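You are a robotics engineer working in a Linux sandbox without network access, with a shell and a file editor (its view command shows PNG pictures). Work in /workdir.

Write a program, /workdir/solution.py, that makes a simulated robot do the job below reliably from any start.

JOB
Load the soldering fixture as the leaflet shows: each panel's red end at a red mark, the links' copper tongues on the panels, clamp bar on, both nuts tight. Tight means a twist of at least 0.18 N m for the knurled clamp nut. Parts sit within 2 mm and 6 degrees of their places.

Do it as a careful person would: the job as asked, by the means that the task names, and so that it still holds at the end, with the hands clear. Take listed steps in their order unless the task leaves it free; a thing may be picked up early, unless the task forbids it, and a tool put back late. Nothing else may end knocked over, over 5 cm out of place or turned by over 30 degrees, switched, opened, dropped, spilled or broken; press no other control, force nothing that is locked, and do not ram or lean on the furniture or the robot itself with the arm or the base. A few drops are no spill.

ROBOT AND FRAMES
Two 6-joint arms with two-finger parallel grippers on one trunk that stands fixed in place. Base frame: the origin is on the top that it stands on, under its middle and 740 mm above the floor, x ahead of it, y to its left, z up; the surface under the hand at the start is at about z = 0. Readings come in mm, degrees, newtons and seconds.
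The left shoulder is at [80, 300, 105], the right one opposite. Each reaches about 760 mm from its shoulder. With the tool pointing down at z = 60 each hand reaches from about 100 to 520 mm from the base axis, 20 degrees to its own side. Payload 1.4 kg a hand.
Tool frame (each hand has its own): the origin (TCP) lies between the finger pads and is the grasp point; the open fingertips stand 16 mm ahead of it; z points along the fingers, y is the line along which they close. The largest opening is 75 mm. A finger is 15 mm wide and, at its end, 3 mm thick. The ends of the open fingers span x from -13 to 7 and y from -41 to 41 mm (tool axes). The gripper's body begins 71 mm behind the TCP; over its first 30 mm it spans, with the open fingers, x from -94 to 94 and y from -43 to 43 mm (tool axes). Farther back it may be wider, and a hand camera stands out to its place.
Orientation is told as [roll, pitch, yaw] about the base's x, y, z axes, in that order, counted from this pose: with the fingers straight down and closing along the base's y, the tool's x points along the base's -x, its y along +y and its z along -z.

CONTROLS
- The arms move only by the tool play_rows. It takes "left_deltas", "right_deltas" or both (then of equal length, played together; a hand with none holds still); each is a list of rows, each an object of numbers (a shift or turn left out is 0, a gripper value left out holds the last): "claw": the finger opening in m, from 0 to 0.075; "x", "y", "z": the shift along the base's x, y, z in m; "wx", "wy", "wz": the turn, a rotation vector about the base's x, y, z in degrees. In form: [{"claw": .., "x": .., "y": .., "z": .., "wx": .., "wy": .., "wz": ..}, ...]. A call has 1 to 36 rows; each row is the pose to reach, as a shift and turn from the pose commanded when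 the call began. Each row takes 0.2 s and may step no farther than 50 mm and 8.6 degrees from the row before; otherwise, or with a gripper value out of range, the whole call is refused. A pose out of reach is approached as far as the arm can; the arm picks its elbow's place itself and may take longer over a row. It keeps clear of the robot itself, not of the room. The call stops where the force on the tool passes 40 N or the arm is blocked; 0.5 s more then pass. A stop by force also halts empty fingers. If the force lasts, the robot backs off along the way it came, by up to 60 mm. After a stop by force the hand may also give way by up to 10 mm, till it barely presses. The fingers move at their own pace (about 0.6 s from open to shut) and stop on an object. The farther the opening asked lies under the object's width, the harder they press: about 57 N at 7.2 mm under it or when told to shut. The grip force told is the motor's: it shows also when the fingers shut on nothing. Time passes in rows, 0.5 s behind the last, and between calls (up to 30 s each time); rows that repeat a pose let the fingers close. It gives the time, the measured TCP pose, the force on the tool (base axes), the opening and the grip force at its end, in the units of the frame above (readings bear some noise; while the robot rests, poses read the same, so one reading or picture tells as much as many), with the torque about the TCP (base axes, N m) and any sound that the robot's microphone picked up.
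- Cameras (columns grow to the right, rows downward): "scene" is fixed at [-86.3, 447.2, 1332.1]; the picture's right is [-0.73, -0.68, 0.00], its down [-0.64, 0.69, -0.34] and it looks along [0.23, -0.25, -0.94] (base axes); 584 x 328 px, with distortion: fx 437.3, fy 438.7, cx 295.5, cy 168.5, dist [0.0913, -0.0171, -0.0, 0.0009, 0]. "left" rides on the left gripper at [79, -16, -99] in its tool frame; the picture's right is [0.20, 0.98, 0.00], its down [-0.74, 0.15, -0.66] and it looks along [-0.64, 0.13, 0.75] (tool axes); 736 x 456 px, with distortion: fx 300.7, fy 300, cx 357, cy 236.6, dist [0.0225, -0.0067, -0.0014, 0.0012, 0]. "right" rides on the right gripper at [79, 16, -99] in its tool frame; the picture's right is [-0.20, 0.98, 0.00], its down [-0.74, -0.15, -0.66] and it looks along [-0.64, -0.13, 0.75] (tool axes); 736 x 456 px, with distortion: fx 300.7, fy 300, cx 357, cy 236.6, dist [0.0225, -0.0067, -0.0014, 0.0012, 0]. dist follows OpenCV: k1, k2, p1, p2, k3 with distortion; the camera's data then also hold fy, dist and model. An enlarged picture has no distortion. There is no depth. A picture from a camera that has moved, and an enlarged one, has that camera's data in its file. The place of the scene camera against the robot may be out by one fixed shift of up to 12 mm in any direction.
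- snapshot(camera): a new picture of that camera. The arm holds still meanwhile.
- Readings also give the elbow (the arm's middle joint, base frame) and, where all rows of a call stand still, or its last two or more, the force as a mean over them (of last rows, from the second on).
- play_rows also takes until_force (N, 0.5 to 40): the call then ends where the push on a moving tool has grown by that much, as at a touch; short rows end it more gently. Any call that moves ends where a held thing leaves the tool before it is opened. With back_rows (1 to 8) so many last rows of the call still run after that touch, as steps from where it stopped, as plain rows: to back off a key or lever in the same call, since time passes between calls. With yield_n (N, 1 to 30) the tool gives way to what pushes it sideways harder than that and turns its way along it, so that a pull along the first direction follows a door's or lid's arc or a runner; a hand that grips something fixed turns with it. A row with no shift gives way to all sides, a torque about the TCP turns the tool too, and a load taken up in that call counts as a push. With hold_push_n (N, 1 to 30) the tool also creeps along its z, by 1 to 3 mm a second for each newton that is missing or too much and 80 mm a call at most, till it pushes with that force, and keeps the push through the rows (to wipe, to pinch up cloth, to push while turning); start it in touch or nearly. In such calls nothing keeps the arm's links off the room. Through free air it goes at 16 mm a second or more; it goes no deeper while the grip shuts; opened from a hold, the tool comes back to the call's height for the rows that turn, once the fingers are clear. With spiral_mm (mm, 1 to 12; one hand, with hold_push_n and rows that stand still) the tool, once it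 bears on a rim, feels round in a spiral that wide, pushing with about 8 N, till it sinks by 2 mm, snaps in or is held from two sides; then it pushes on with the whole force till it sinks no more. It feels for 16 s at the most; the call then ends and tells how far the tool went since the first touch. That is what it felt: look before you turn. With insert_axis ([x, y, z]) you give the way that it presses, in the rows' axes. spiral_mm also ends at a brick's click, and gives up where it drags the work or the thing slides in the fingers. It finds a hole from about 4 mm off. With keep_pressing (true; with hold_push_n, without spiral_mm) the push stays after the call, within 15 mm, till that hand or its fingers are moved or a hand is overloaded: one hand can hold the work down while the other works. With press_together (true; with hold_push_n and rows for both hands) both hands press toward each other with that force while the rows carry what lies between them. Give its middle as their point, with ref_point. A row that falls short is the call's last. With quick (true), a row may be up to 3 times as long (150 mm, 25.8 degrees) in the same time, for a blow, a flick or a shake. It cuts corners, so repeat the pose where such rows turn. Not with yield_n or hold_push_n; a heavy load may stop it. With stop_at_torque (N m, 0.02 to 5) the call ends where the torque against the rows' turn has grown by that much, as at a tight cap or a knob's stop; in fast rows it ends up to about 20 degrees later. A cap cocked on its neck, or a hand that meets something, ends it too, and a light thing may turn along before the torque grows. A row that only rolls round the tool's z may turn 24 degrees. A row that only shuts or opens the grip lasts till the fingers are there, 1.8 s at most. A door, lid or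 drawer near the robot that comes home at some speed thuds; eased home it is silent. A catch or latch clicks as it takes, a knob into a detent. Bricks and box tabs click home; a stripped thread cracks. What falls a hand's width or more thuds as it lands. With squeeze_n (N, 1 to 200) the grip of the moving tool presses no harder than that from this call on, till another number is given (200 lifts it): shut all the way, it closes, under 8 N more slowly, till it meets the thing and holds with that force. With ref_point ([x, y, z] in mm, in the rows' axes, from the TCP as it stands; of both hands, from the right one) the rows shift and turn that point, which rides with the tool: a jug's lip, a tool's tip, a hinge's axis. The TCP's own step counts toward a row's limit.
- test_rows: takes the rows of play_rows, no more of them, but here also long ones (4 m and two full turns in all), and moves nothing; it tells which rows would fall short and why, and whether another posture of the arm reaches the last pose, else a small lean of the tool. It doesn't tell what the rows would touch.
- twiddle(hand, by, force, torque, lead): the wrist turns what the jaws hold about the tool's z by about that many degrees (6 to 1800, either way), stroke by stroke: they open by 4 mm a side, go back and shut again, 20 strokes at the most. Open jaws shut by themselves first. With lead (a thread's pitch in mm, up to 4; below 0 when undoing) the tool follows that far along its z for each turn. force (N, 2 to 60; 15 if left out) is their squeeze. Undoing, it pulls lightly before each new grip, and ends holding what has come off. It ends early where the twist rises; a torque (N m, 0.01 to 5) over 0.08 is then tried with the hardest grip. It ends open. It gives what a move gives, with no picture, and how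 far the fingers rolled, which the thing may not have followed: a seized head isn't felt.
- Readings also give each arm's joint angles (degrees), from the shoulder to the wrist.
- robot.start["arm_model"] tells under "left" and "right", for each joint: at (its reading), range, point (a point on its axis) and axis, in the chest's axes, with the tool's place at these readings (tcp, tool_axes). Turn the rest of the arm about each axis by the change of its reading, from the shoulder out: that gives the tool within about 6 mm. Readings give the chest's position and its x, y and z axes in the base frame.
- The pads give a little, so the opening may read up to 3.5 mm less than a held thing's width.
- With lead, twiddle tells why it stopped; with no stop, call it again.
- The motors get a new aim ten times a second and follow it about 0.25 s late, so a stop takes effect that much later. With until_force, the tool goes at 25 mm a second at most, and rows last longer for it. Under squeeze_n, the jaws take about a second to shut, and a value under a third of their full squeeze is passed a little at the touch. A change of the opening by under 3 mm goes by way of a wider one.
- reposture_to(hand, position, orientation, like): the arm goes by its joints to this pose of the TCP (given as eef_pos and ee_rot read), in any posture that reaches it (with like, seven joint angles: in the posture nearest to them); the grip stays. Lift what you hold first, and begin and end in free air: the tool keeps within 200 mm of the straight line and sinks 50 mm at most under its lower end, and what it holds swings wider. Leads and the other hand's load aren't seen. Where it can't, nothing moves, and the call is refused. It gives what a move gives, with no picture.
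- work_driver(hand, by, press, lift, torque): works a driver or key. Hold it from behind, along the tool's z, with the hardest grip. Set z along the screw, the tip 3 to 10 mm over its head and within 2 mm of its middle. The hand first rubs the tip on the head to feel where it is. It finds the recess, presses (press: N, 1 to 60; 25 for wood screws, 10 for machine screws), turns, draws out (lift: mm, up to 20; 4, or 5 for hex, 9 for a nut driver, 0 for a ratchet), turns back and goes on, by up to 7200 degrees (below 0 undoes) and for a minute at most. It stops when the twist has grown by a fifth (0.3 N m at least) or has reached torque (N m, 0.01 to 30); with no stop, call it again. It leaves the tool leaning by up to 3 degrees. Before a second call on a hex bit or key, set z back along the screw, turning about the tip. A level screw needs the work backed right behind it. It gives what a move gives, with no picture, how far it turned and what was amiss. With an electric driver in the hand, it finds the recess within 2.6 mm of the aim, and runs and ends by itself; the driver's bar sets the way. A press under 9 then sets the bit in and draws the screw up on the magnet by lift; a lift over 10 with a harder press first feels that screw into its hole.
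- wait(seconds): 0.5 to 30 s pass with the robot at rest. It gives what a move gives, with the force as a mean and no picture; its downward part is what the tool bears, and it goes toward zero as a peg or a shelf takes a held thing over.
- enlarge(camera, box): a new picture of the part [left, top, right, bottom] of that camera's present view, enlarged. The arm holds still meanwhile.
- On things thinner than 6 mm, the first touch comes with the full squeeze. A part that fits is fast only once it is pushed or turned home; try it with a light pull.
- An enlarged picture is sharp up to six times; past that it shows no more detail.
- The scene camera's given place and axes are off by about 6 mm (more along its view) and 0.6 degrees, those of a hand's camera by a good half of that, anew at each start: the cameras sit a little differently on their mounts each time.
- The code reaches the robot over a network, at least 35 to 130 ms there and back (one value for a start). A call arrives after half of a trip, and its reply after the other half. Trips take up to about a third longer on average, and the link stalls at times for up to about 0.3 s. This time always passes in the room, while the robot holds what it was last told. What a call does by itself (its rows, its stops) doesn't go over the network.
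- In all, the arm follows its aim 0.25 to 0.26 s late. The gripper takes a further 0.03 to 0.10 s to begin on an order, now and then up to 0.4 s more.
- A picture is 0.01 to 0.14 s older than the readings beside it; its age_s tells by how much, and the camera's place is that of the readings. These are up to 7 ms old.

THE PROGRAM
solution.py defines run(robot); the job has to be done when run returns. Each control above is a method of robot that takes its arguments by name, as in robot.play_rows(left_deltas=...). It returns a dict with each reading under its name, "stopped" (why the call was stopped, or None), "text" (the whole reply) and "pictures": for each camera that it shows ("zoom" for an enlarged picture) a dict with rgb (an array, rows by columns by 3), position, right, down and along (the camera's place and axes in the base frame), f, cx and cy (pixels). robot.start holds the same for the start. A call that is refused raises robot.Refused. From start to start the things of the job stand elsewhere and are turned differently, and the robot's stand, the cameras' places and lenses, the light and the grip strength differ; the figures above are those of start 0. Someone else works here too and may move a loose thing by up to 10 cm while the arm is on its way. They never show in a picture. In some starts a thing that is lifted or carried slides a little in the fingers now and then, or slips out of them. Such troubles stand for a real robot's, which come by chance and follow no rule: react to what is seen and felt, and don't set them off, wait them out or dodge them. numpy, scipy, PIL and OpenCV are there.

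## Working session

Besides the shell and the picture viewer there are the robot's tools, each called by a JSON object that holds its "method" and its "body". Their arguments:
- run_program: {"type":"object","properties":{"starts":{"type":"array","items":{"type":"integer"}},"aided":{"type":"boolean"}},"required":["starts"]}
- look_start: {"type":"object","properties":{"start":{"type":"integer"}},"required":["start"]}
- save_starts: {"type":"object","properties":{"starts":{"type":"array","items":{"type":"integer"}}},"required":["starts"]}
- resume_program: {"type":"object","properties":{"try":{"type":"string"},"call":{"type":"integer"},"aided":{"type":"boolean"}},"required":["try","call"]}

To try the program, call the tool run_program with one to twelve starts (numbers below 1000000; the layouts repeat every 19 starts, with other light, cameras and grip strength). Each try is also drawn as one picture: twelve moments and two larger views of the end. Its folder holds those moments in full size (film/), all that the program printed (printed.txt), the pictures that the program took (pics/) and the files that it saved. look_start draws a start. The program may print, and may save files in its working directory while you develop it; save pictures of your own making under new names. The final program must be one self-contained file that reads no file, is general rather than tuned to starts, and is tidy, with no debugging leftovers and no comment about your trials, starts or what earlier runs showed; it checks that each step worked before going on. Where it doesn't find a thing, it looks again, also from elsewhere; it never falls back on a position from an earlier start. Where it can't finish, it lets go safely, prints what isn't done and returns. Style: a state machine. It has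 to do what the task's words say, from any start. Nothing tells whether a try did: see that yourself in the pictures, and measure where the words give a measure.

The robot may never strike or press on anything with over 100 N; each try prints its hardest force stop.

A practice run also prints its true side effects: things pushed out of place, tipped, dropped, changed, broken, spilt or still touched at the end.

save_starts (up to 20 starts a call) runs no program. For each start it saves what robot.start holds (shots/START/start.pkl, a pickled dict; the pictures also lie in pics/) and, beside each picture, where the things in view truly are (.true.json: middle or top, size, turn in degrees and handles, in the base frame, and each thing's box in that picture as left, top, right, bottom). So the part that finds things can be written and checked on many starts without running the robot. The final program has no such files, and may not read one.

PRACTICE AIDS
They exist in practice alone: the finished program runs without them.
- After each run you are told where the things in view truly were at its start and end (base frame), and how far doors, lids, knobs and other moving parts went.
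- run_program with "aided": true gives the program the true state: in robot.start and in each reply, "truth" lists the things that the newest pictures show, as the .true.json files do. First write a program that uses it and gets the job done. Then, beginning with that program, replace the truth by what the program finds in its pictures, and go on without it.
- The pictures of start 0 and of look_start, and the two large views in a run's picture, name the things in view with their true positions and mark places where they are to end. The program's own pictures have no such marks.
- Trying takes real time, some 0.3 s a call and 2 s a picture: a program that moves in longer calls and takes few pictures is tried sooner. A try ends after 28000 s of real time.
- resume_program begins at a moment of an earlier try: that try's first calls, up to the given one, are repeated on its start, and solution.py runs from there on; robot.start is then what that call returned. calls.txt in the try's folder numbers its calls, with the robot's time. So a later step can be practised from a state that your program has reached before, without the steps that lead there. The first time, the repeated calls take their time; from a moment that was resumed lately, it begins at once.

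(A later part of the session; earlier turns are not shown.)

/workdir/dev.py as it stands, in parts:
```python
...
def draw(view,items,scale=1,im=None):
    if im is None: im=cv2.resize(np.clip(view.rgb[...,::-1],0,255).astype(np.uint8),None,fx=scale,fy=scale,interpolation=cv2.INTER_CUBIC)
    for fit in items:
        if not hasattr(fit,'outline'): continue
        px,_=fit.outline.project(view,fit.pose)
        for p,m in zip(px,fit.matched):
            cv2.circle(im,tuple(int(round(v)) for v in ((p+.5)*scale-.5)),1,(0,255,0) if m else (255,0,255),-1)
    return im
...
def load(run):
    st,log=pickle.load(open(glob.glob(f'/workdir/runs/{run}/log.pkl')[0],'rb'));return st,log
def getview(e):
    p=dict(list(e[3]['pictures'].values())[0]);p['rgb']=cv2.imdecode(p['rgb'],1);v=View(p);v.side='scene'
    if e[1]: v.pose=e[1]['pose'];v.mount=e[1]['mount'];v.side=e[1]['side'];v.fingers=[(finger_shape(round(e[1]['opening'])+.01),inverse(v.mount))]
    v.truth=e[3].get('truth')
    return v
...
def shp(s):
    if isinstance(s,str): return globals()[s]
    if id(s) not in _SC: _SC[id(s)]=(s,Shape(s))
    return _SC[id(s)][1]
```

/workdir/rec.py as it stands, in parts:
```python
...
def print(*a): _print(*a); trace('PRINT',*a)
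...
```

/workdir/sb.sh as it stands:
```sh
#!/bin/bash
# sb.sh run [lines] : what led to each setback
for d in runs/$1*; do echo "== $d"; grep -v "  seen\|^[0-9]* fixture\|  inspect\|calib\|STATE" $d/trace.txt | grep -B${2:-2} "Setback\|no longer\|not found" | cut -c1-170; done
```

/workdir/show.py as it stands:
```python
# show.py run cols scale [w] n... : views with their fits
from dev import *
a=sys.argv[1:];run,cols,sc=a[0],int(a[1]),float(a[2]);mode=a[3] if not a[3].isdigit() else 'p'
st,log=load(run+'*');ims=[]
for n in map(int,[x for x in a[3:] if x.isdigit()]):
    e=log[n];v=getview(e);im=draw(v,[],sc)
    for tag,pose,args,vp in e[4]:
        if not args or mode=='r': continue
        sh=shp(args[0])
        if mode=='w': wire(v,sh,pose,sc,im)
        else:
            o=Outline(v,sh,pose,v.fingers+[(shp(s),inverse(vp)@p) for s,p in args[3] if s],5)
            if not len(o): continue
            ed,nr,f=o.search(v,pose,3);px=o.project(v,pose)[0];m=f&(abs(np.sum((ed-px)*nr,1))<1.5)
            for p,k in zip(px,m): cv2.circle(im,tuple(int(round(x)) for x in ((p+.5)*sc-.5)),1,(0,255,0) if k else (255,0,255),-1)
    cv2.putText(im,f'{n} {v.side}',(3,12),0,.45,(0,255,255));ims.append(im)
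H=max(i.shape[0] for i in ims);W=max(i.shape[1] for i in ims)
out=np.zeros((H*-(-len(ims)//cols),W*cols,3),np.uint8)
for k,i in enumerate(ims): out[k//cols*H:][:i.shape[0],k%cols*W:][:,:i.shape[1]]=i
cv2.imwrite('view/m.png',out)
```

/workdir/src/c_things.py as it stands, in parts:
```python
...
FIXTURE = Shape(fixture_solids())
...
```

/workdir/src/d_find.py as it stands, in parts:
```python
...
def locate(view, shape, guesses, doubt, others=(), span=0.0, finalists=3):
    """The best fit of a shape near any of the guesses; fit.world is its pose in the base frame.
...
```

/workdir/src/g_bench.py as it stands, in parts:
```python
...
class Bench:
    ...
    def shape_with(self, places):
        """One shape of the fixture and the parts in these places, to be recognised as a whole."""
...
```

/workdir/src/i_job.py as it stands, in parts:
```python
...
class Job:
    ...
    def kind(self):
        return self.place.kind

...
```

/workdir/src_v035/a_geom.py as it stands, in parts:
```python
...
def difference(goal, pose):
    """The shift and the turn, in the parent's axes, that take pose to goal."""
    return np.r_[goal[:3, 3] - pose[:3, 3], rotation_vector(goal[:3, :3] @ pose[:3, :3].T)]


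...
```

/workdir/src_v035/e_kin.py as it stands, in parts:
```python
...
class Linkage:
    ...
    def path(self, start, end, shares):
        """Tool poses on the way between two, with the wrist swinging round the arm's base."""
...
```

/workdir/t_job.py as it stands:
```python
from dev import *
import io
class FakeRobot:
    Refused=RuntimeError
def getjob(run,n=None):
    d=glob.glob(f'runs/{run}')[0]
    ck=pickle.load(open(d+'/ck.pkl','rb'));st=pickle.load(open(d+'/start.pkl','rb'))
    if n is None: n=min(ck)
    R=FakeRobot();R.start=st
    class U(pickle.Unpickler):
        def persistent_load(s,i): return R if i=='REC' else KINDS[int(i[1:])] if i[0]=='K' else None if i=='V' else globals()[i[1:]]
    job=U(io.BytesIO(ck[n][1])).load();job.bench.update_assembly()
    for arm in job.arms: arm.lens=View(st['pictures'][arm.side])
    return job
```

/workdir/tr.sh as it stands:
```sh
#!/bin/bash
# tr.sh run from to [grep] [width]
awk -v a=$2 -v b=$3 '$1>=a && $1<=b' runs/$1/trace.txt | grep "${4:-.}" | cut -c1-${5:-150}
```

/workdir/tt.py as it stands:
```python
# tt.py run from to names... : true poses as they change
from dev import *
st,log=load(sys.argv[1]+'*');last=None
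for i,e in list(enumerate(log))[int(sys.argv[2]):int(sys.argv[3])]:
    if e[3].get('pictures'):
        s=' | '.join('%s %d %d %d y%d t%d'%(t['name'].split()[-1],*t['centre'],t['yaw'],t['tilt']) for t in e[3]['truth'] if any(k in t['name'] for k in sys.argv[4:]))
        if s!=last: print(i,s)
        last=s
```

View /workdir/view/m.png

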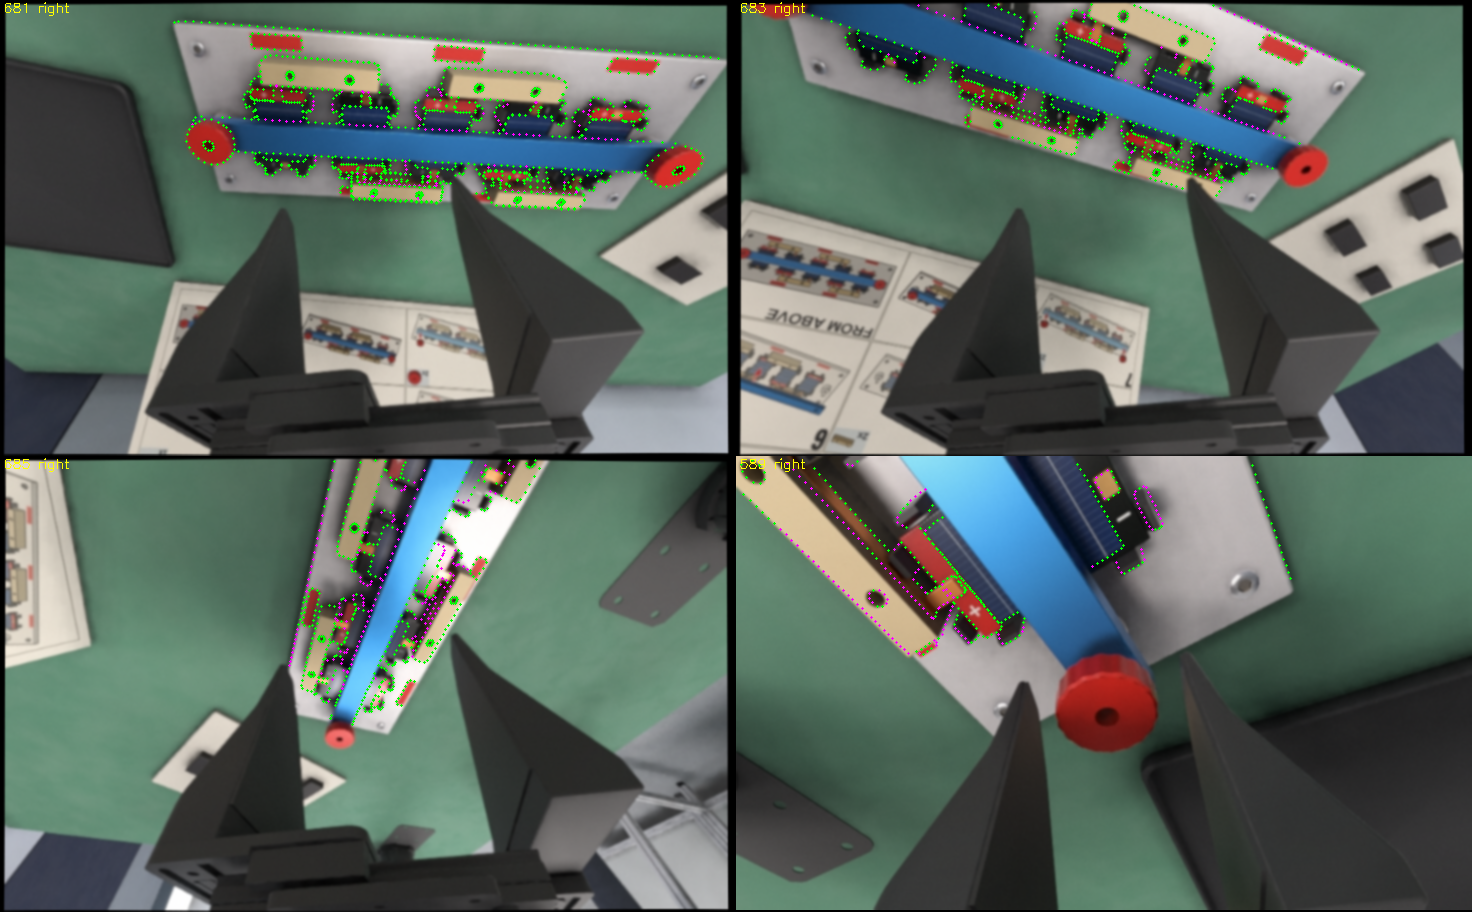

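```bash
cd /workdir && cat > t_insp.py <<'P'
from t_job import *
import collections,re
res=collections.defaultdict(list)
for d in sorted(glob.glob('runs/05[123]_*')):
    run=d.split('/')[1]
    ck=pickle.load(open(d+'/ck.pkl','rb'));st,log=load(run)
    for n,(s,_) in ck.items():
        if s!='INSPECT': continue
        job=getjob(run,n);b=job.bench
        i=next((i for i in range(n,min(n+8,len(log))) if log[i][3].get('pictures') and log[i][4]),None)
        if i is None: continue
        v=getview(log[i]);tag,pose,args,vp=log[i][4][0];v.pose=vp;fx=vp@pose
        nxt=next((p.kind for p in b.places if not p.filled),None)
        for p in b.places:
            if p.filled or p.kind is nxt:
                rest=b.shape_with([o for o in b.places if o.filled and o is not p])
                fit=locate(v,p.kind.shape,[fx@p.pose],(0.7,0.7,0.7,1,1,1),[(rest,fx)])
                if fit and len(getattr(fit,'outline',[]))>=20: res[p.kind.name,p.filled].append(fit.share)
    job=getjob(run);b=job.bench
    for i,e in enumerate(log[:40]):
        for tag,pose,args,vp in e[4]:
            if tag=='calibrate':
                v=getview(e);v.pose=vp;fx=vp@pose
                for p in b.places[:5:2]:
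                    fit=locate(v,p.kind.shape,[fx@p.pose],(0.7,0.7,0.7,1,1,1),[(FIXTURE,fx)])
                    if fit and len(getattr(fit,'outline',[]))>=20: res['panel',False].append(fit.share)
for k,v in sorted(res.items()): print(k,len(v),np.percentile(v,[0,2,10,50,90,98,100]).round(2))
P
time python3 t_insp.py; python3 - <<'P'
import sys; sys.path.insert(0,'/workdir')
from t_job import *
job=getjob('053_start39',587)
for p in job.bench.places: print(p.name,difference(p.play,np.eye(4)))
P
./sb.sh 053_start39 3 | head -8; ./sb.sh 053_start41 3; ./sb.sh 053_start61 2
```

```text
('clamp bar', False) 22 [0.   0.   0.   0.03 0.06 0.07 0.07]
('clamp bar', True) 22 [0.74 0.74 0.75 0.8  0.89 0.92 0.92]
('link', False) 96 [0.06 0.08 0.09 0.2  0.29 0.3  0.31]
('link', True) 176 [0.76 0.77 0.79 0.94 0.99 1.   1.  ]
('nut', True) 44 [0.96 0.96 0.98 1.   1.   1.   1.  ]
('panel', False) 417 [0.   0.   0.   0.05 0.17 0.19 0.31]
('panel', True) 340 [0.75 0.82 0.85 0.96 1.   1.   1.  ]
panel 1 [ 0.36  0.1  -0.02  0.18 -0.04 -0.1 ]
panel 3 [-0.26  0.35  0.01  0.02 -0.11 -0.04]
panel 5 [ 0.08  0.35  0.7   0.29 -0.42 -0.36]
panel 2 [-0.3  -0.4   0.14  0.34 -0.01 -0.05]
panel 4 [ 0.24  0.44  0.07 -0.26 -0.15  0.07]
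link between panels 1 and 2 [-0.04 -0.35 -0.68  0.32 -0.05 -0.01]
link between panels 3 and 4 [ 0.14  0.22 -0.01 -0.18  0.14 -0.31]
link between panels 2 and 3 [ 0.09  0.01 -0.28  0.19  0.03 -0.17]
link between panels 4 and 5 [ 0.2  -0.14 -0.47  0.34  0.19 -0.47]
clamp bar [-0.   -0.38  0.59  0.24 -0.25 -0.04]
nut beside panel 1 [-0.07 -0.14 -0.29  0.14 -0.07  0.02]
nut beside panel 5 [0. 0. 0. 0. 0. 0.]
== runs/053_start39
92 at grasp [-0.6 -0.9 1.5 -0.1 -0. 0.1] [-7.5 -8.3 -1.8]
93 closed 35.00 [-0.6 -0.7 1.7 0.1 -0.1 0.2] [-7.1 -8.4 -0.1] 26.80
97 held v96 (241.6 39.8 18.6 y150.1 t0.8) sh0.55 n75 m-47 d[-2.1 -0. 1.3 -0.3 -0.2 0.1]
97 PRINT Setback with the panel 5: the part is not seen in the fingers.
--
587 held v586 (262.0 -348.2 41.3 y90.6 t1.1) sh0.98 n44 m42 d[ 0.1 0.5 0.5 0.2 0.3 -0. ]
587 push [0.2 0.8 6.4 0.6 0.7 0. ] 4.50 [0.4 0. 1. ]
== runs/053_start41
220 verify v219 (261.3 -248.4 20.2 y-0.2 t0.2) sh0.95 n148 m134 d[-0.2 -0.3 0. -0.1 -0.1 -0.3]
223 unchecked []
263 plan link between panels 1 and 2 right (162.5 -357.5 2.2 y-152.8 t2.1)->(302.5 -103.7 12.0 y89.9 t0.0) lean14 True c82
265 PRINT Setback with the link between panels 1 and 2: the part is not where it was.
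== runs/053_start61
134 unchecked []
156 plan link between panels 1 and 2 right (300.2 -287.3 3.7 y105.0 t0.2)->(302.1 96.6 12.0 y90.3 t0.0) lean14 True c11
159 PRINT Setback with the link between panels 1 and 2: the part is not where it was.
--
404 verify v403 (262.6 9.0 24.1 y90.4 t0.1) sh1.00 n108 m107 d[-0. 0.3 0.8 -0.2 -0.2 0.2]
404 plan nut beside panel 1 right (382.3 -309.4 0.6 y-0.0 t2.4)->(360.0 20.0 0.0 y0.0 t0.0) lean0 False c17
408 PRINT Setback with the nut beside panel 1: the part is not where it was.
411 plan nut beside panel 1 right (434.8 -392.2 0.7 y-0.6 t33.7)->(360.0 60.0 0.0 y0.0 t0.0) lean34 False c56
414 PRINT Setback with the nut beside panel 1: the part is not where it was.
real	1m15.587s
user	2m15.117s
sys	0m2.358s
```

```bash
cd /workdir && python3 tt.py 053_start41 20 270 link; python3 tt.py 053_start61 20 165 link;  python3 tt.py 053_start61 20 430 nut; ./tr.sh 053_start61 400 430 "seen nut\|plan" 130;  ./tr.sh 053_start41 0 280 "seen link.*(1[5-7].\.. -3\|plan link" 130
python3 - <<'P'
import subprocess,cv2,numpy as np
ims=[]
for r,n in (('39',96),('41',264),('61',158),('61',413)):
    subprocess.run(f'python3 show.py 053_start{r} 1 0.9 p {n}',shell=True,cwd='/workdir'); ims.append(cv2.resize(cv2.imread('/workdir/view/m.png'),(662,410)))
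cv2.imwrite('/workdir/view/m.png',np.vstack([np.hstack(ims[:2]),np.hstack(ims[2:])]))
P
```

```text
20 link 165 -367 11 y27 t0 | link 151 -534 11 y-88 t0 | link 295 -462 15 y-90 t0 | link 287 -589 15 y-175 t0
21 link 215 -342 15 y67 t0 | link 172 -453 11 y54 t0 | link 265 -289 15 y-79 t0 | link 293 -437 15 y-173 t0
21 nut 347 -311 12 y155 t0 | nut 397 -397 10 y118 t36
404 plan nut beside panel 1 right (382.3 -309.4 0.6 y-0.0 t2.4)->(360.0 20.0 0.0 y0.0 t0.0) lean0 False c17
408   seen nut v407 (347.2 -313.9 6.1 y-1.6 t1.6) sh1.00 n52 m52
408   seen nut v407 (394.4 -401.8 4.0 y0.0 t34.5) sh0.98 n41 m39
411   seen nut v410 (347.7 -314.2 5.8 y-1.8 t2.0) sh1.00 n52 m52
411   seen nut v410 (394.8 -401.8 4.3 y1.1 t34.7) sh1.00 n42 m42
411 plan nut beside panel 1 right (434.8 -392.2 0.7 y-0.6 t33.7)->(360.0 60.0 0.0 y0.0 t0.0) lean34 False c56
414   seen nut v413 (393.2 -400.0 5.8 y-0.2 t36.1) sh1.00 n52 m52
417   seen nut v416 (394.0 -400.4 6.0 y-1.0 t36.2) sh1.00 n51 m51
417 plan nut beside panel 1 right (394.0 -400.4 6.0 y-1.0 t36.2)->(360.0 60.0 0.0 y0.0 t0.0) lean36 False c63
421   seen nut v420 (346.7 -314.7 6.4 y-1.3 t1.5) sh0.98 n52 m50
421   seen nut v420 (393.0 -400.1 5.1 y-1.3 t35.5) sh1.00 n44 m44
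21   seen link v20 (160.4 -357.8 2.0 y-155.9 t0.9) sh1.00 n27 m25
23   seen link v22 (162.8 -364.0 0.6 y-152.4 t0.1) sh1.00 n33 m33
23   seen link v22 (164.7 -350.4 5.9 y-151.0 t0.8) sh1.00 n33 m33
23   seen link v22 (161.1 -378.9 -5.2 y-155.1 t1.0) sh1.00 n33 m31
28   seen link v27 (162.5 -357.5 2.2 y-152.8 t2.1) sh0.96 n87 m78
263 plan link between panels 1 and 2 right (162.5 -357.5 2.2 y-152.8 t2.1)->(302.5 -103.7 12.0 y89.9 t0.0) lean14 True c82
265   seen link v264 (158.4 -362.9 2.7 y-152.8 t3.1) sh0.91 n98 m77
268   seen link v267 (158.3 -362.8 2.8 y-152.8 t3.1) sh0.92 n98 m79
270   seen link v269 (163.3 -360.7 1.4 y-153.3 t2.9) sh0.95 n93 m81
272   seen link v271 (158.9 -363.7 1.2 y-152.7 t2.4) sh0.92 n115 m94
274   seen link v273 (163.2 -363.8 1.9 y-152.4 t2.8) sh0.89 n34 m26
276   seen link v275 (160.9 -363.7 4.8 y-153.3 t1.8) sh0.97 n37 m35
279   seen link v278 (163.5 -362.6 1.1 y-153.4 t2.7) sh0.97 n133 m124
```

View /workdir/view/m.png

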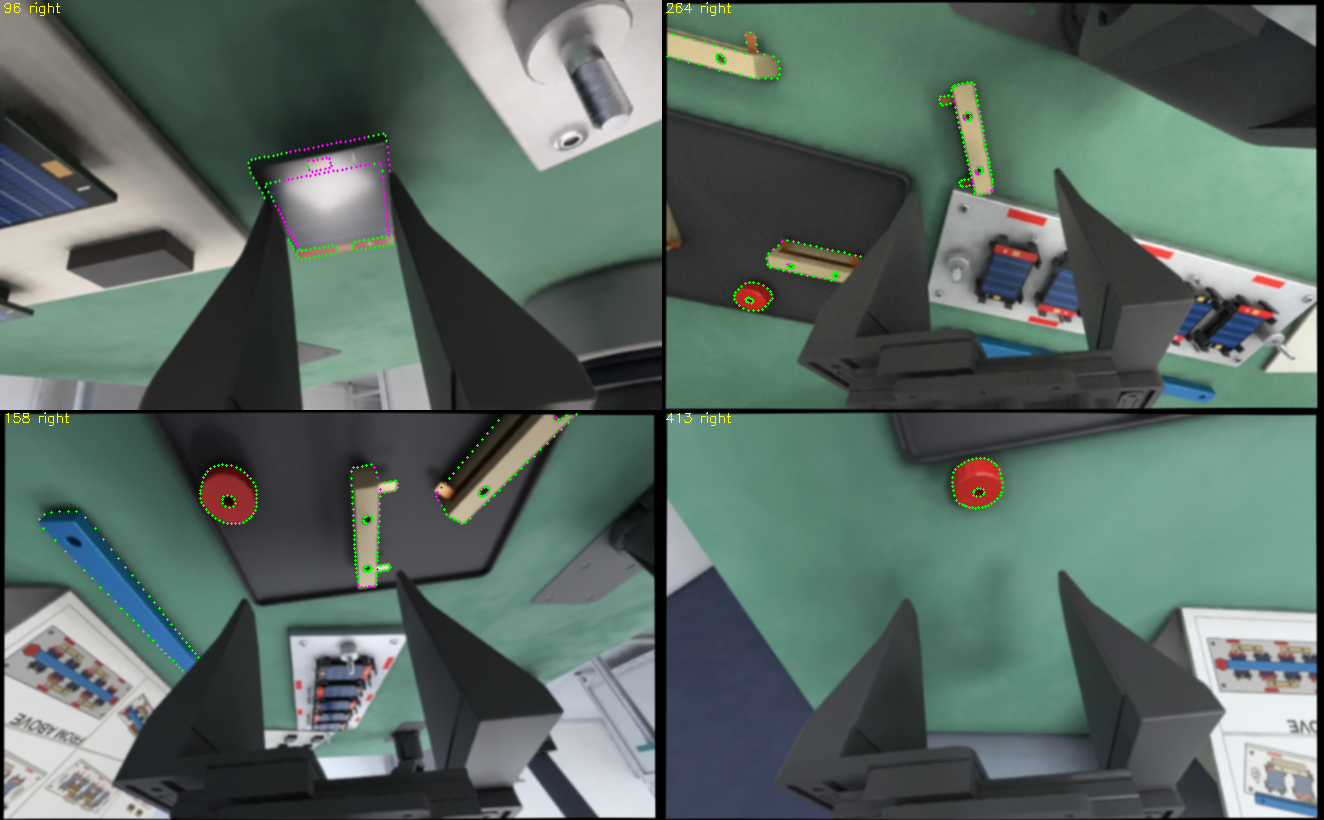

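```bash
cd /workdir && cat > t_a.py <<'P'
from t_job import *
st,log=load('053_start39')
ims=[]
for n in (589,602):
    e=log[n];v=getview(e);tag,pose,args,vp=e[4][0];v.pose=vp
    sh=shp(args[0]);oth=[(shp(s),p) for s,p in args[3]]
    for doubt in ((8,8,8,1.5,1.5,1.5),(3,3,2,.4,.4,.4),(3,3,1,.15,.15,.15)):
        f=locate(v,sh,args[1],doubt,oth,7.5);print(n,doubt,f.share,f.count,f.merit,difference(f.world,args[1][0]))
    ims.append(draw(v,[f],1.2))
cv2.imwrite('view/m.png',np.hstack(ims))
P
python3 t_a.py
```

```text
589 (8, 8, 8, 1.5, 1.5, 1.5) 0.5845588235294118 159 -68.70422735147132 [ 0.63  0.48  3.68  1.8   0.14 -0.24]
589 (3, 3, 2, 0.4, 0.4, 0.4) 0.5919117647058824 161 -61.210697022446666 [ 0.2  -0.25 -0.38  0.1   0.03 -0.13]
589 (3, 3, 1, 0.15, 0.15, 0.15) 0.5919117647058824 161 -61.513905749880905 [ 0.04 -0.25 -0.56  0.03  0.01 -0.06]
602 (8, 8, 8, 1.5, 1.5, 1.5) 0.7751004016064257 193 80.70607573849968 [ 0.29 -0.03  0.22  0.07  0.75 -0.31]
602 (3, 3, 2, 0.4, 0.4, 0.4) 0.7991967871485943 199 96.65130489304981 [ 0.22 -0.06  0.07  0.    0.54 -0.29]
602 (3, 3, 1, 0.15, 0.15, 0.15) 0.6530612244897959 160 -10.242695559561383 [-0.42 -0.08  0.04  0.   -0.   -0.07]
```

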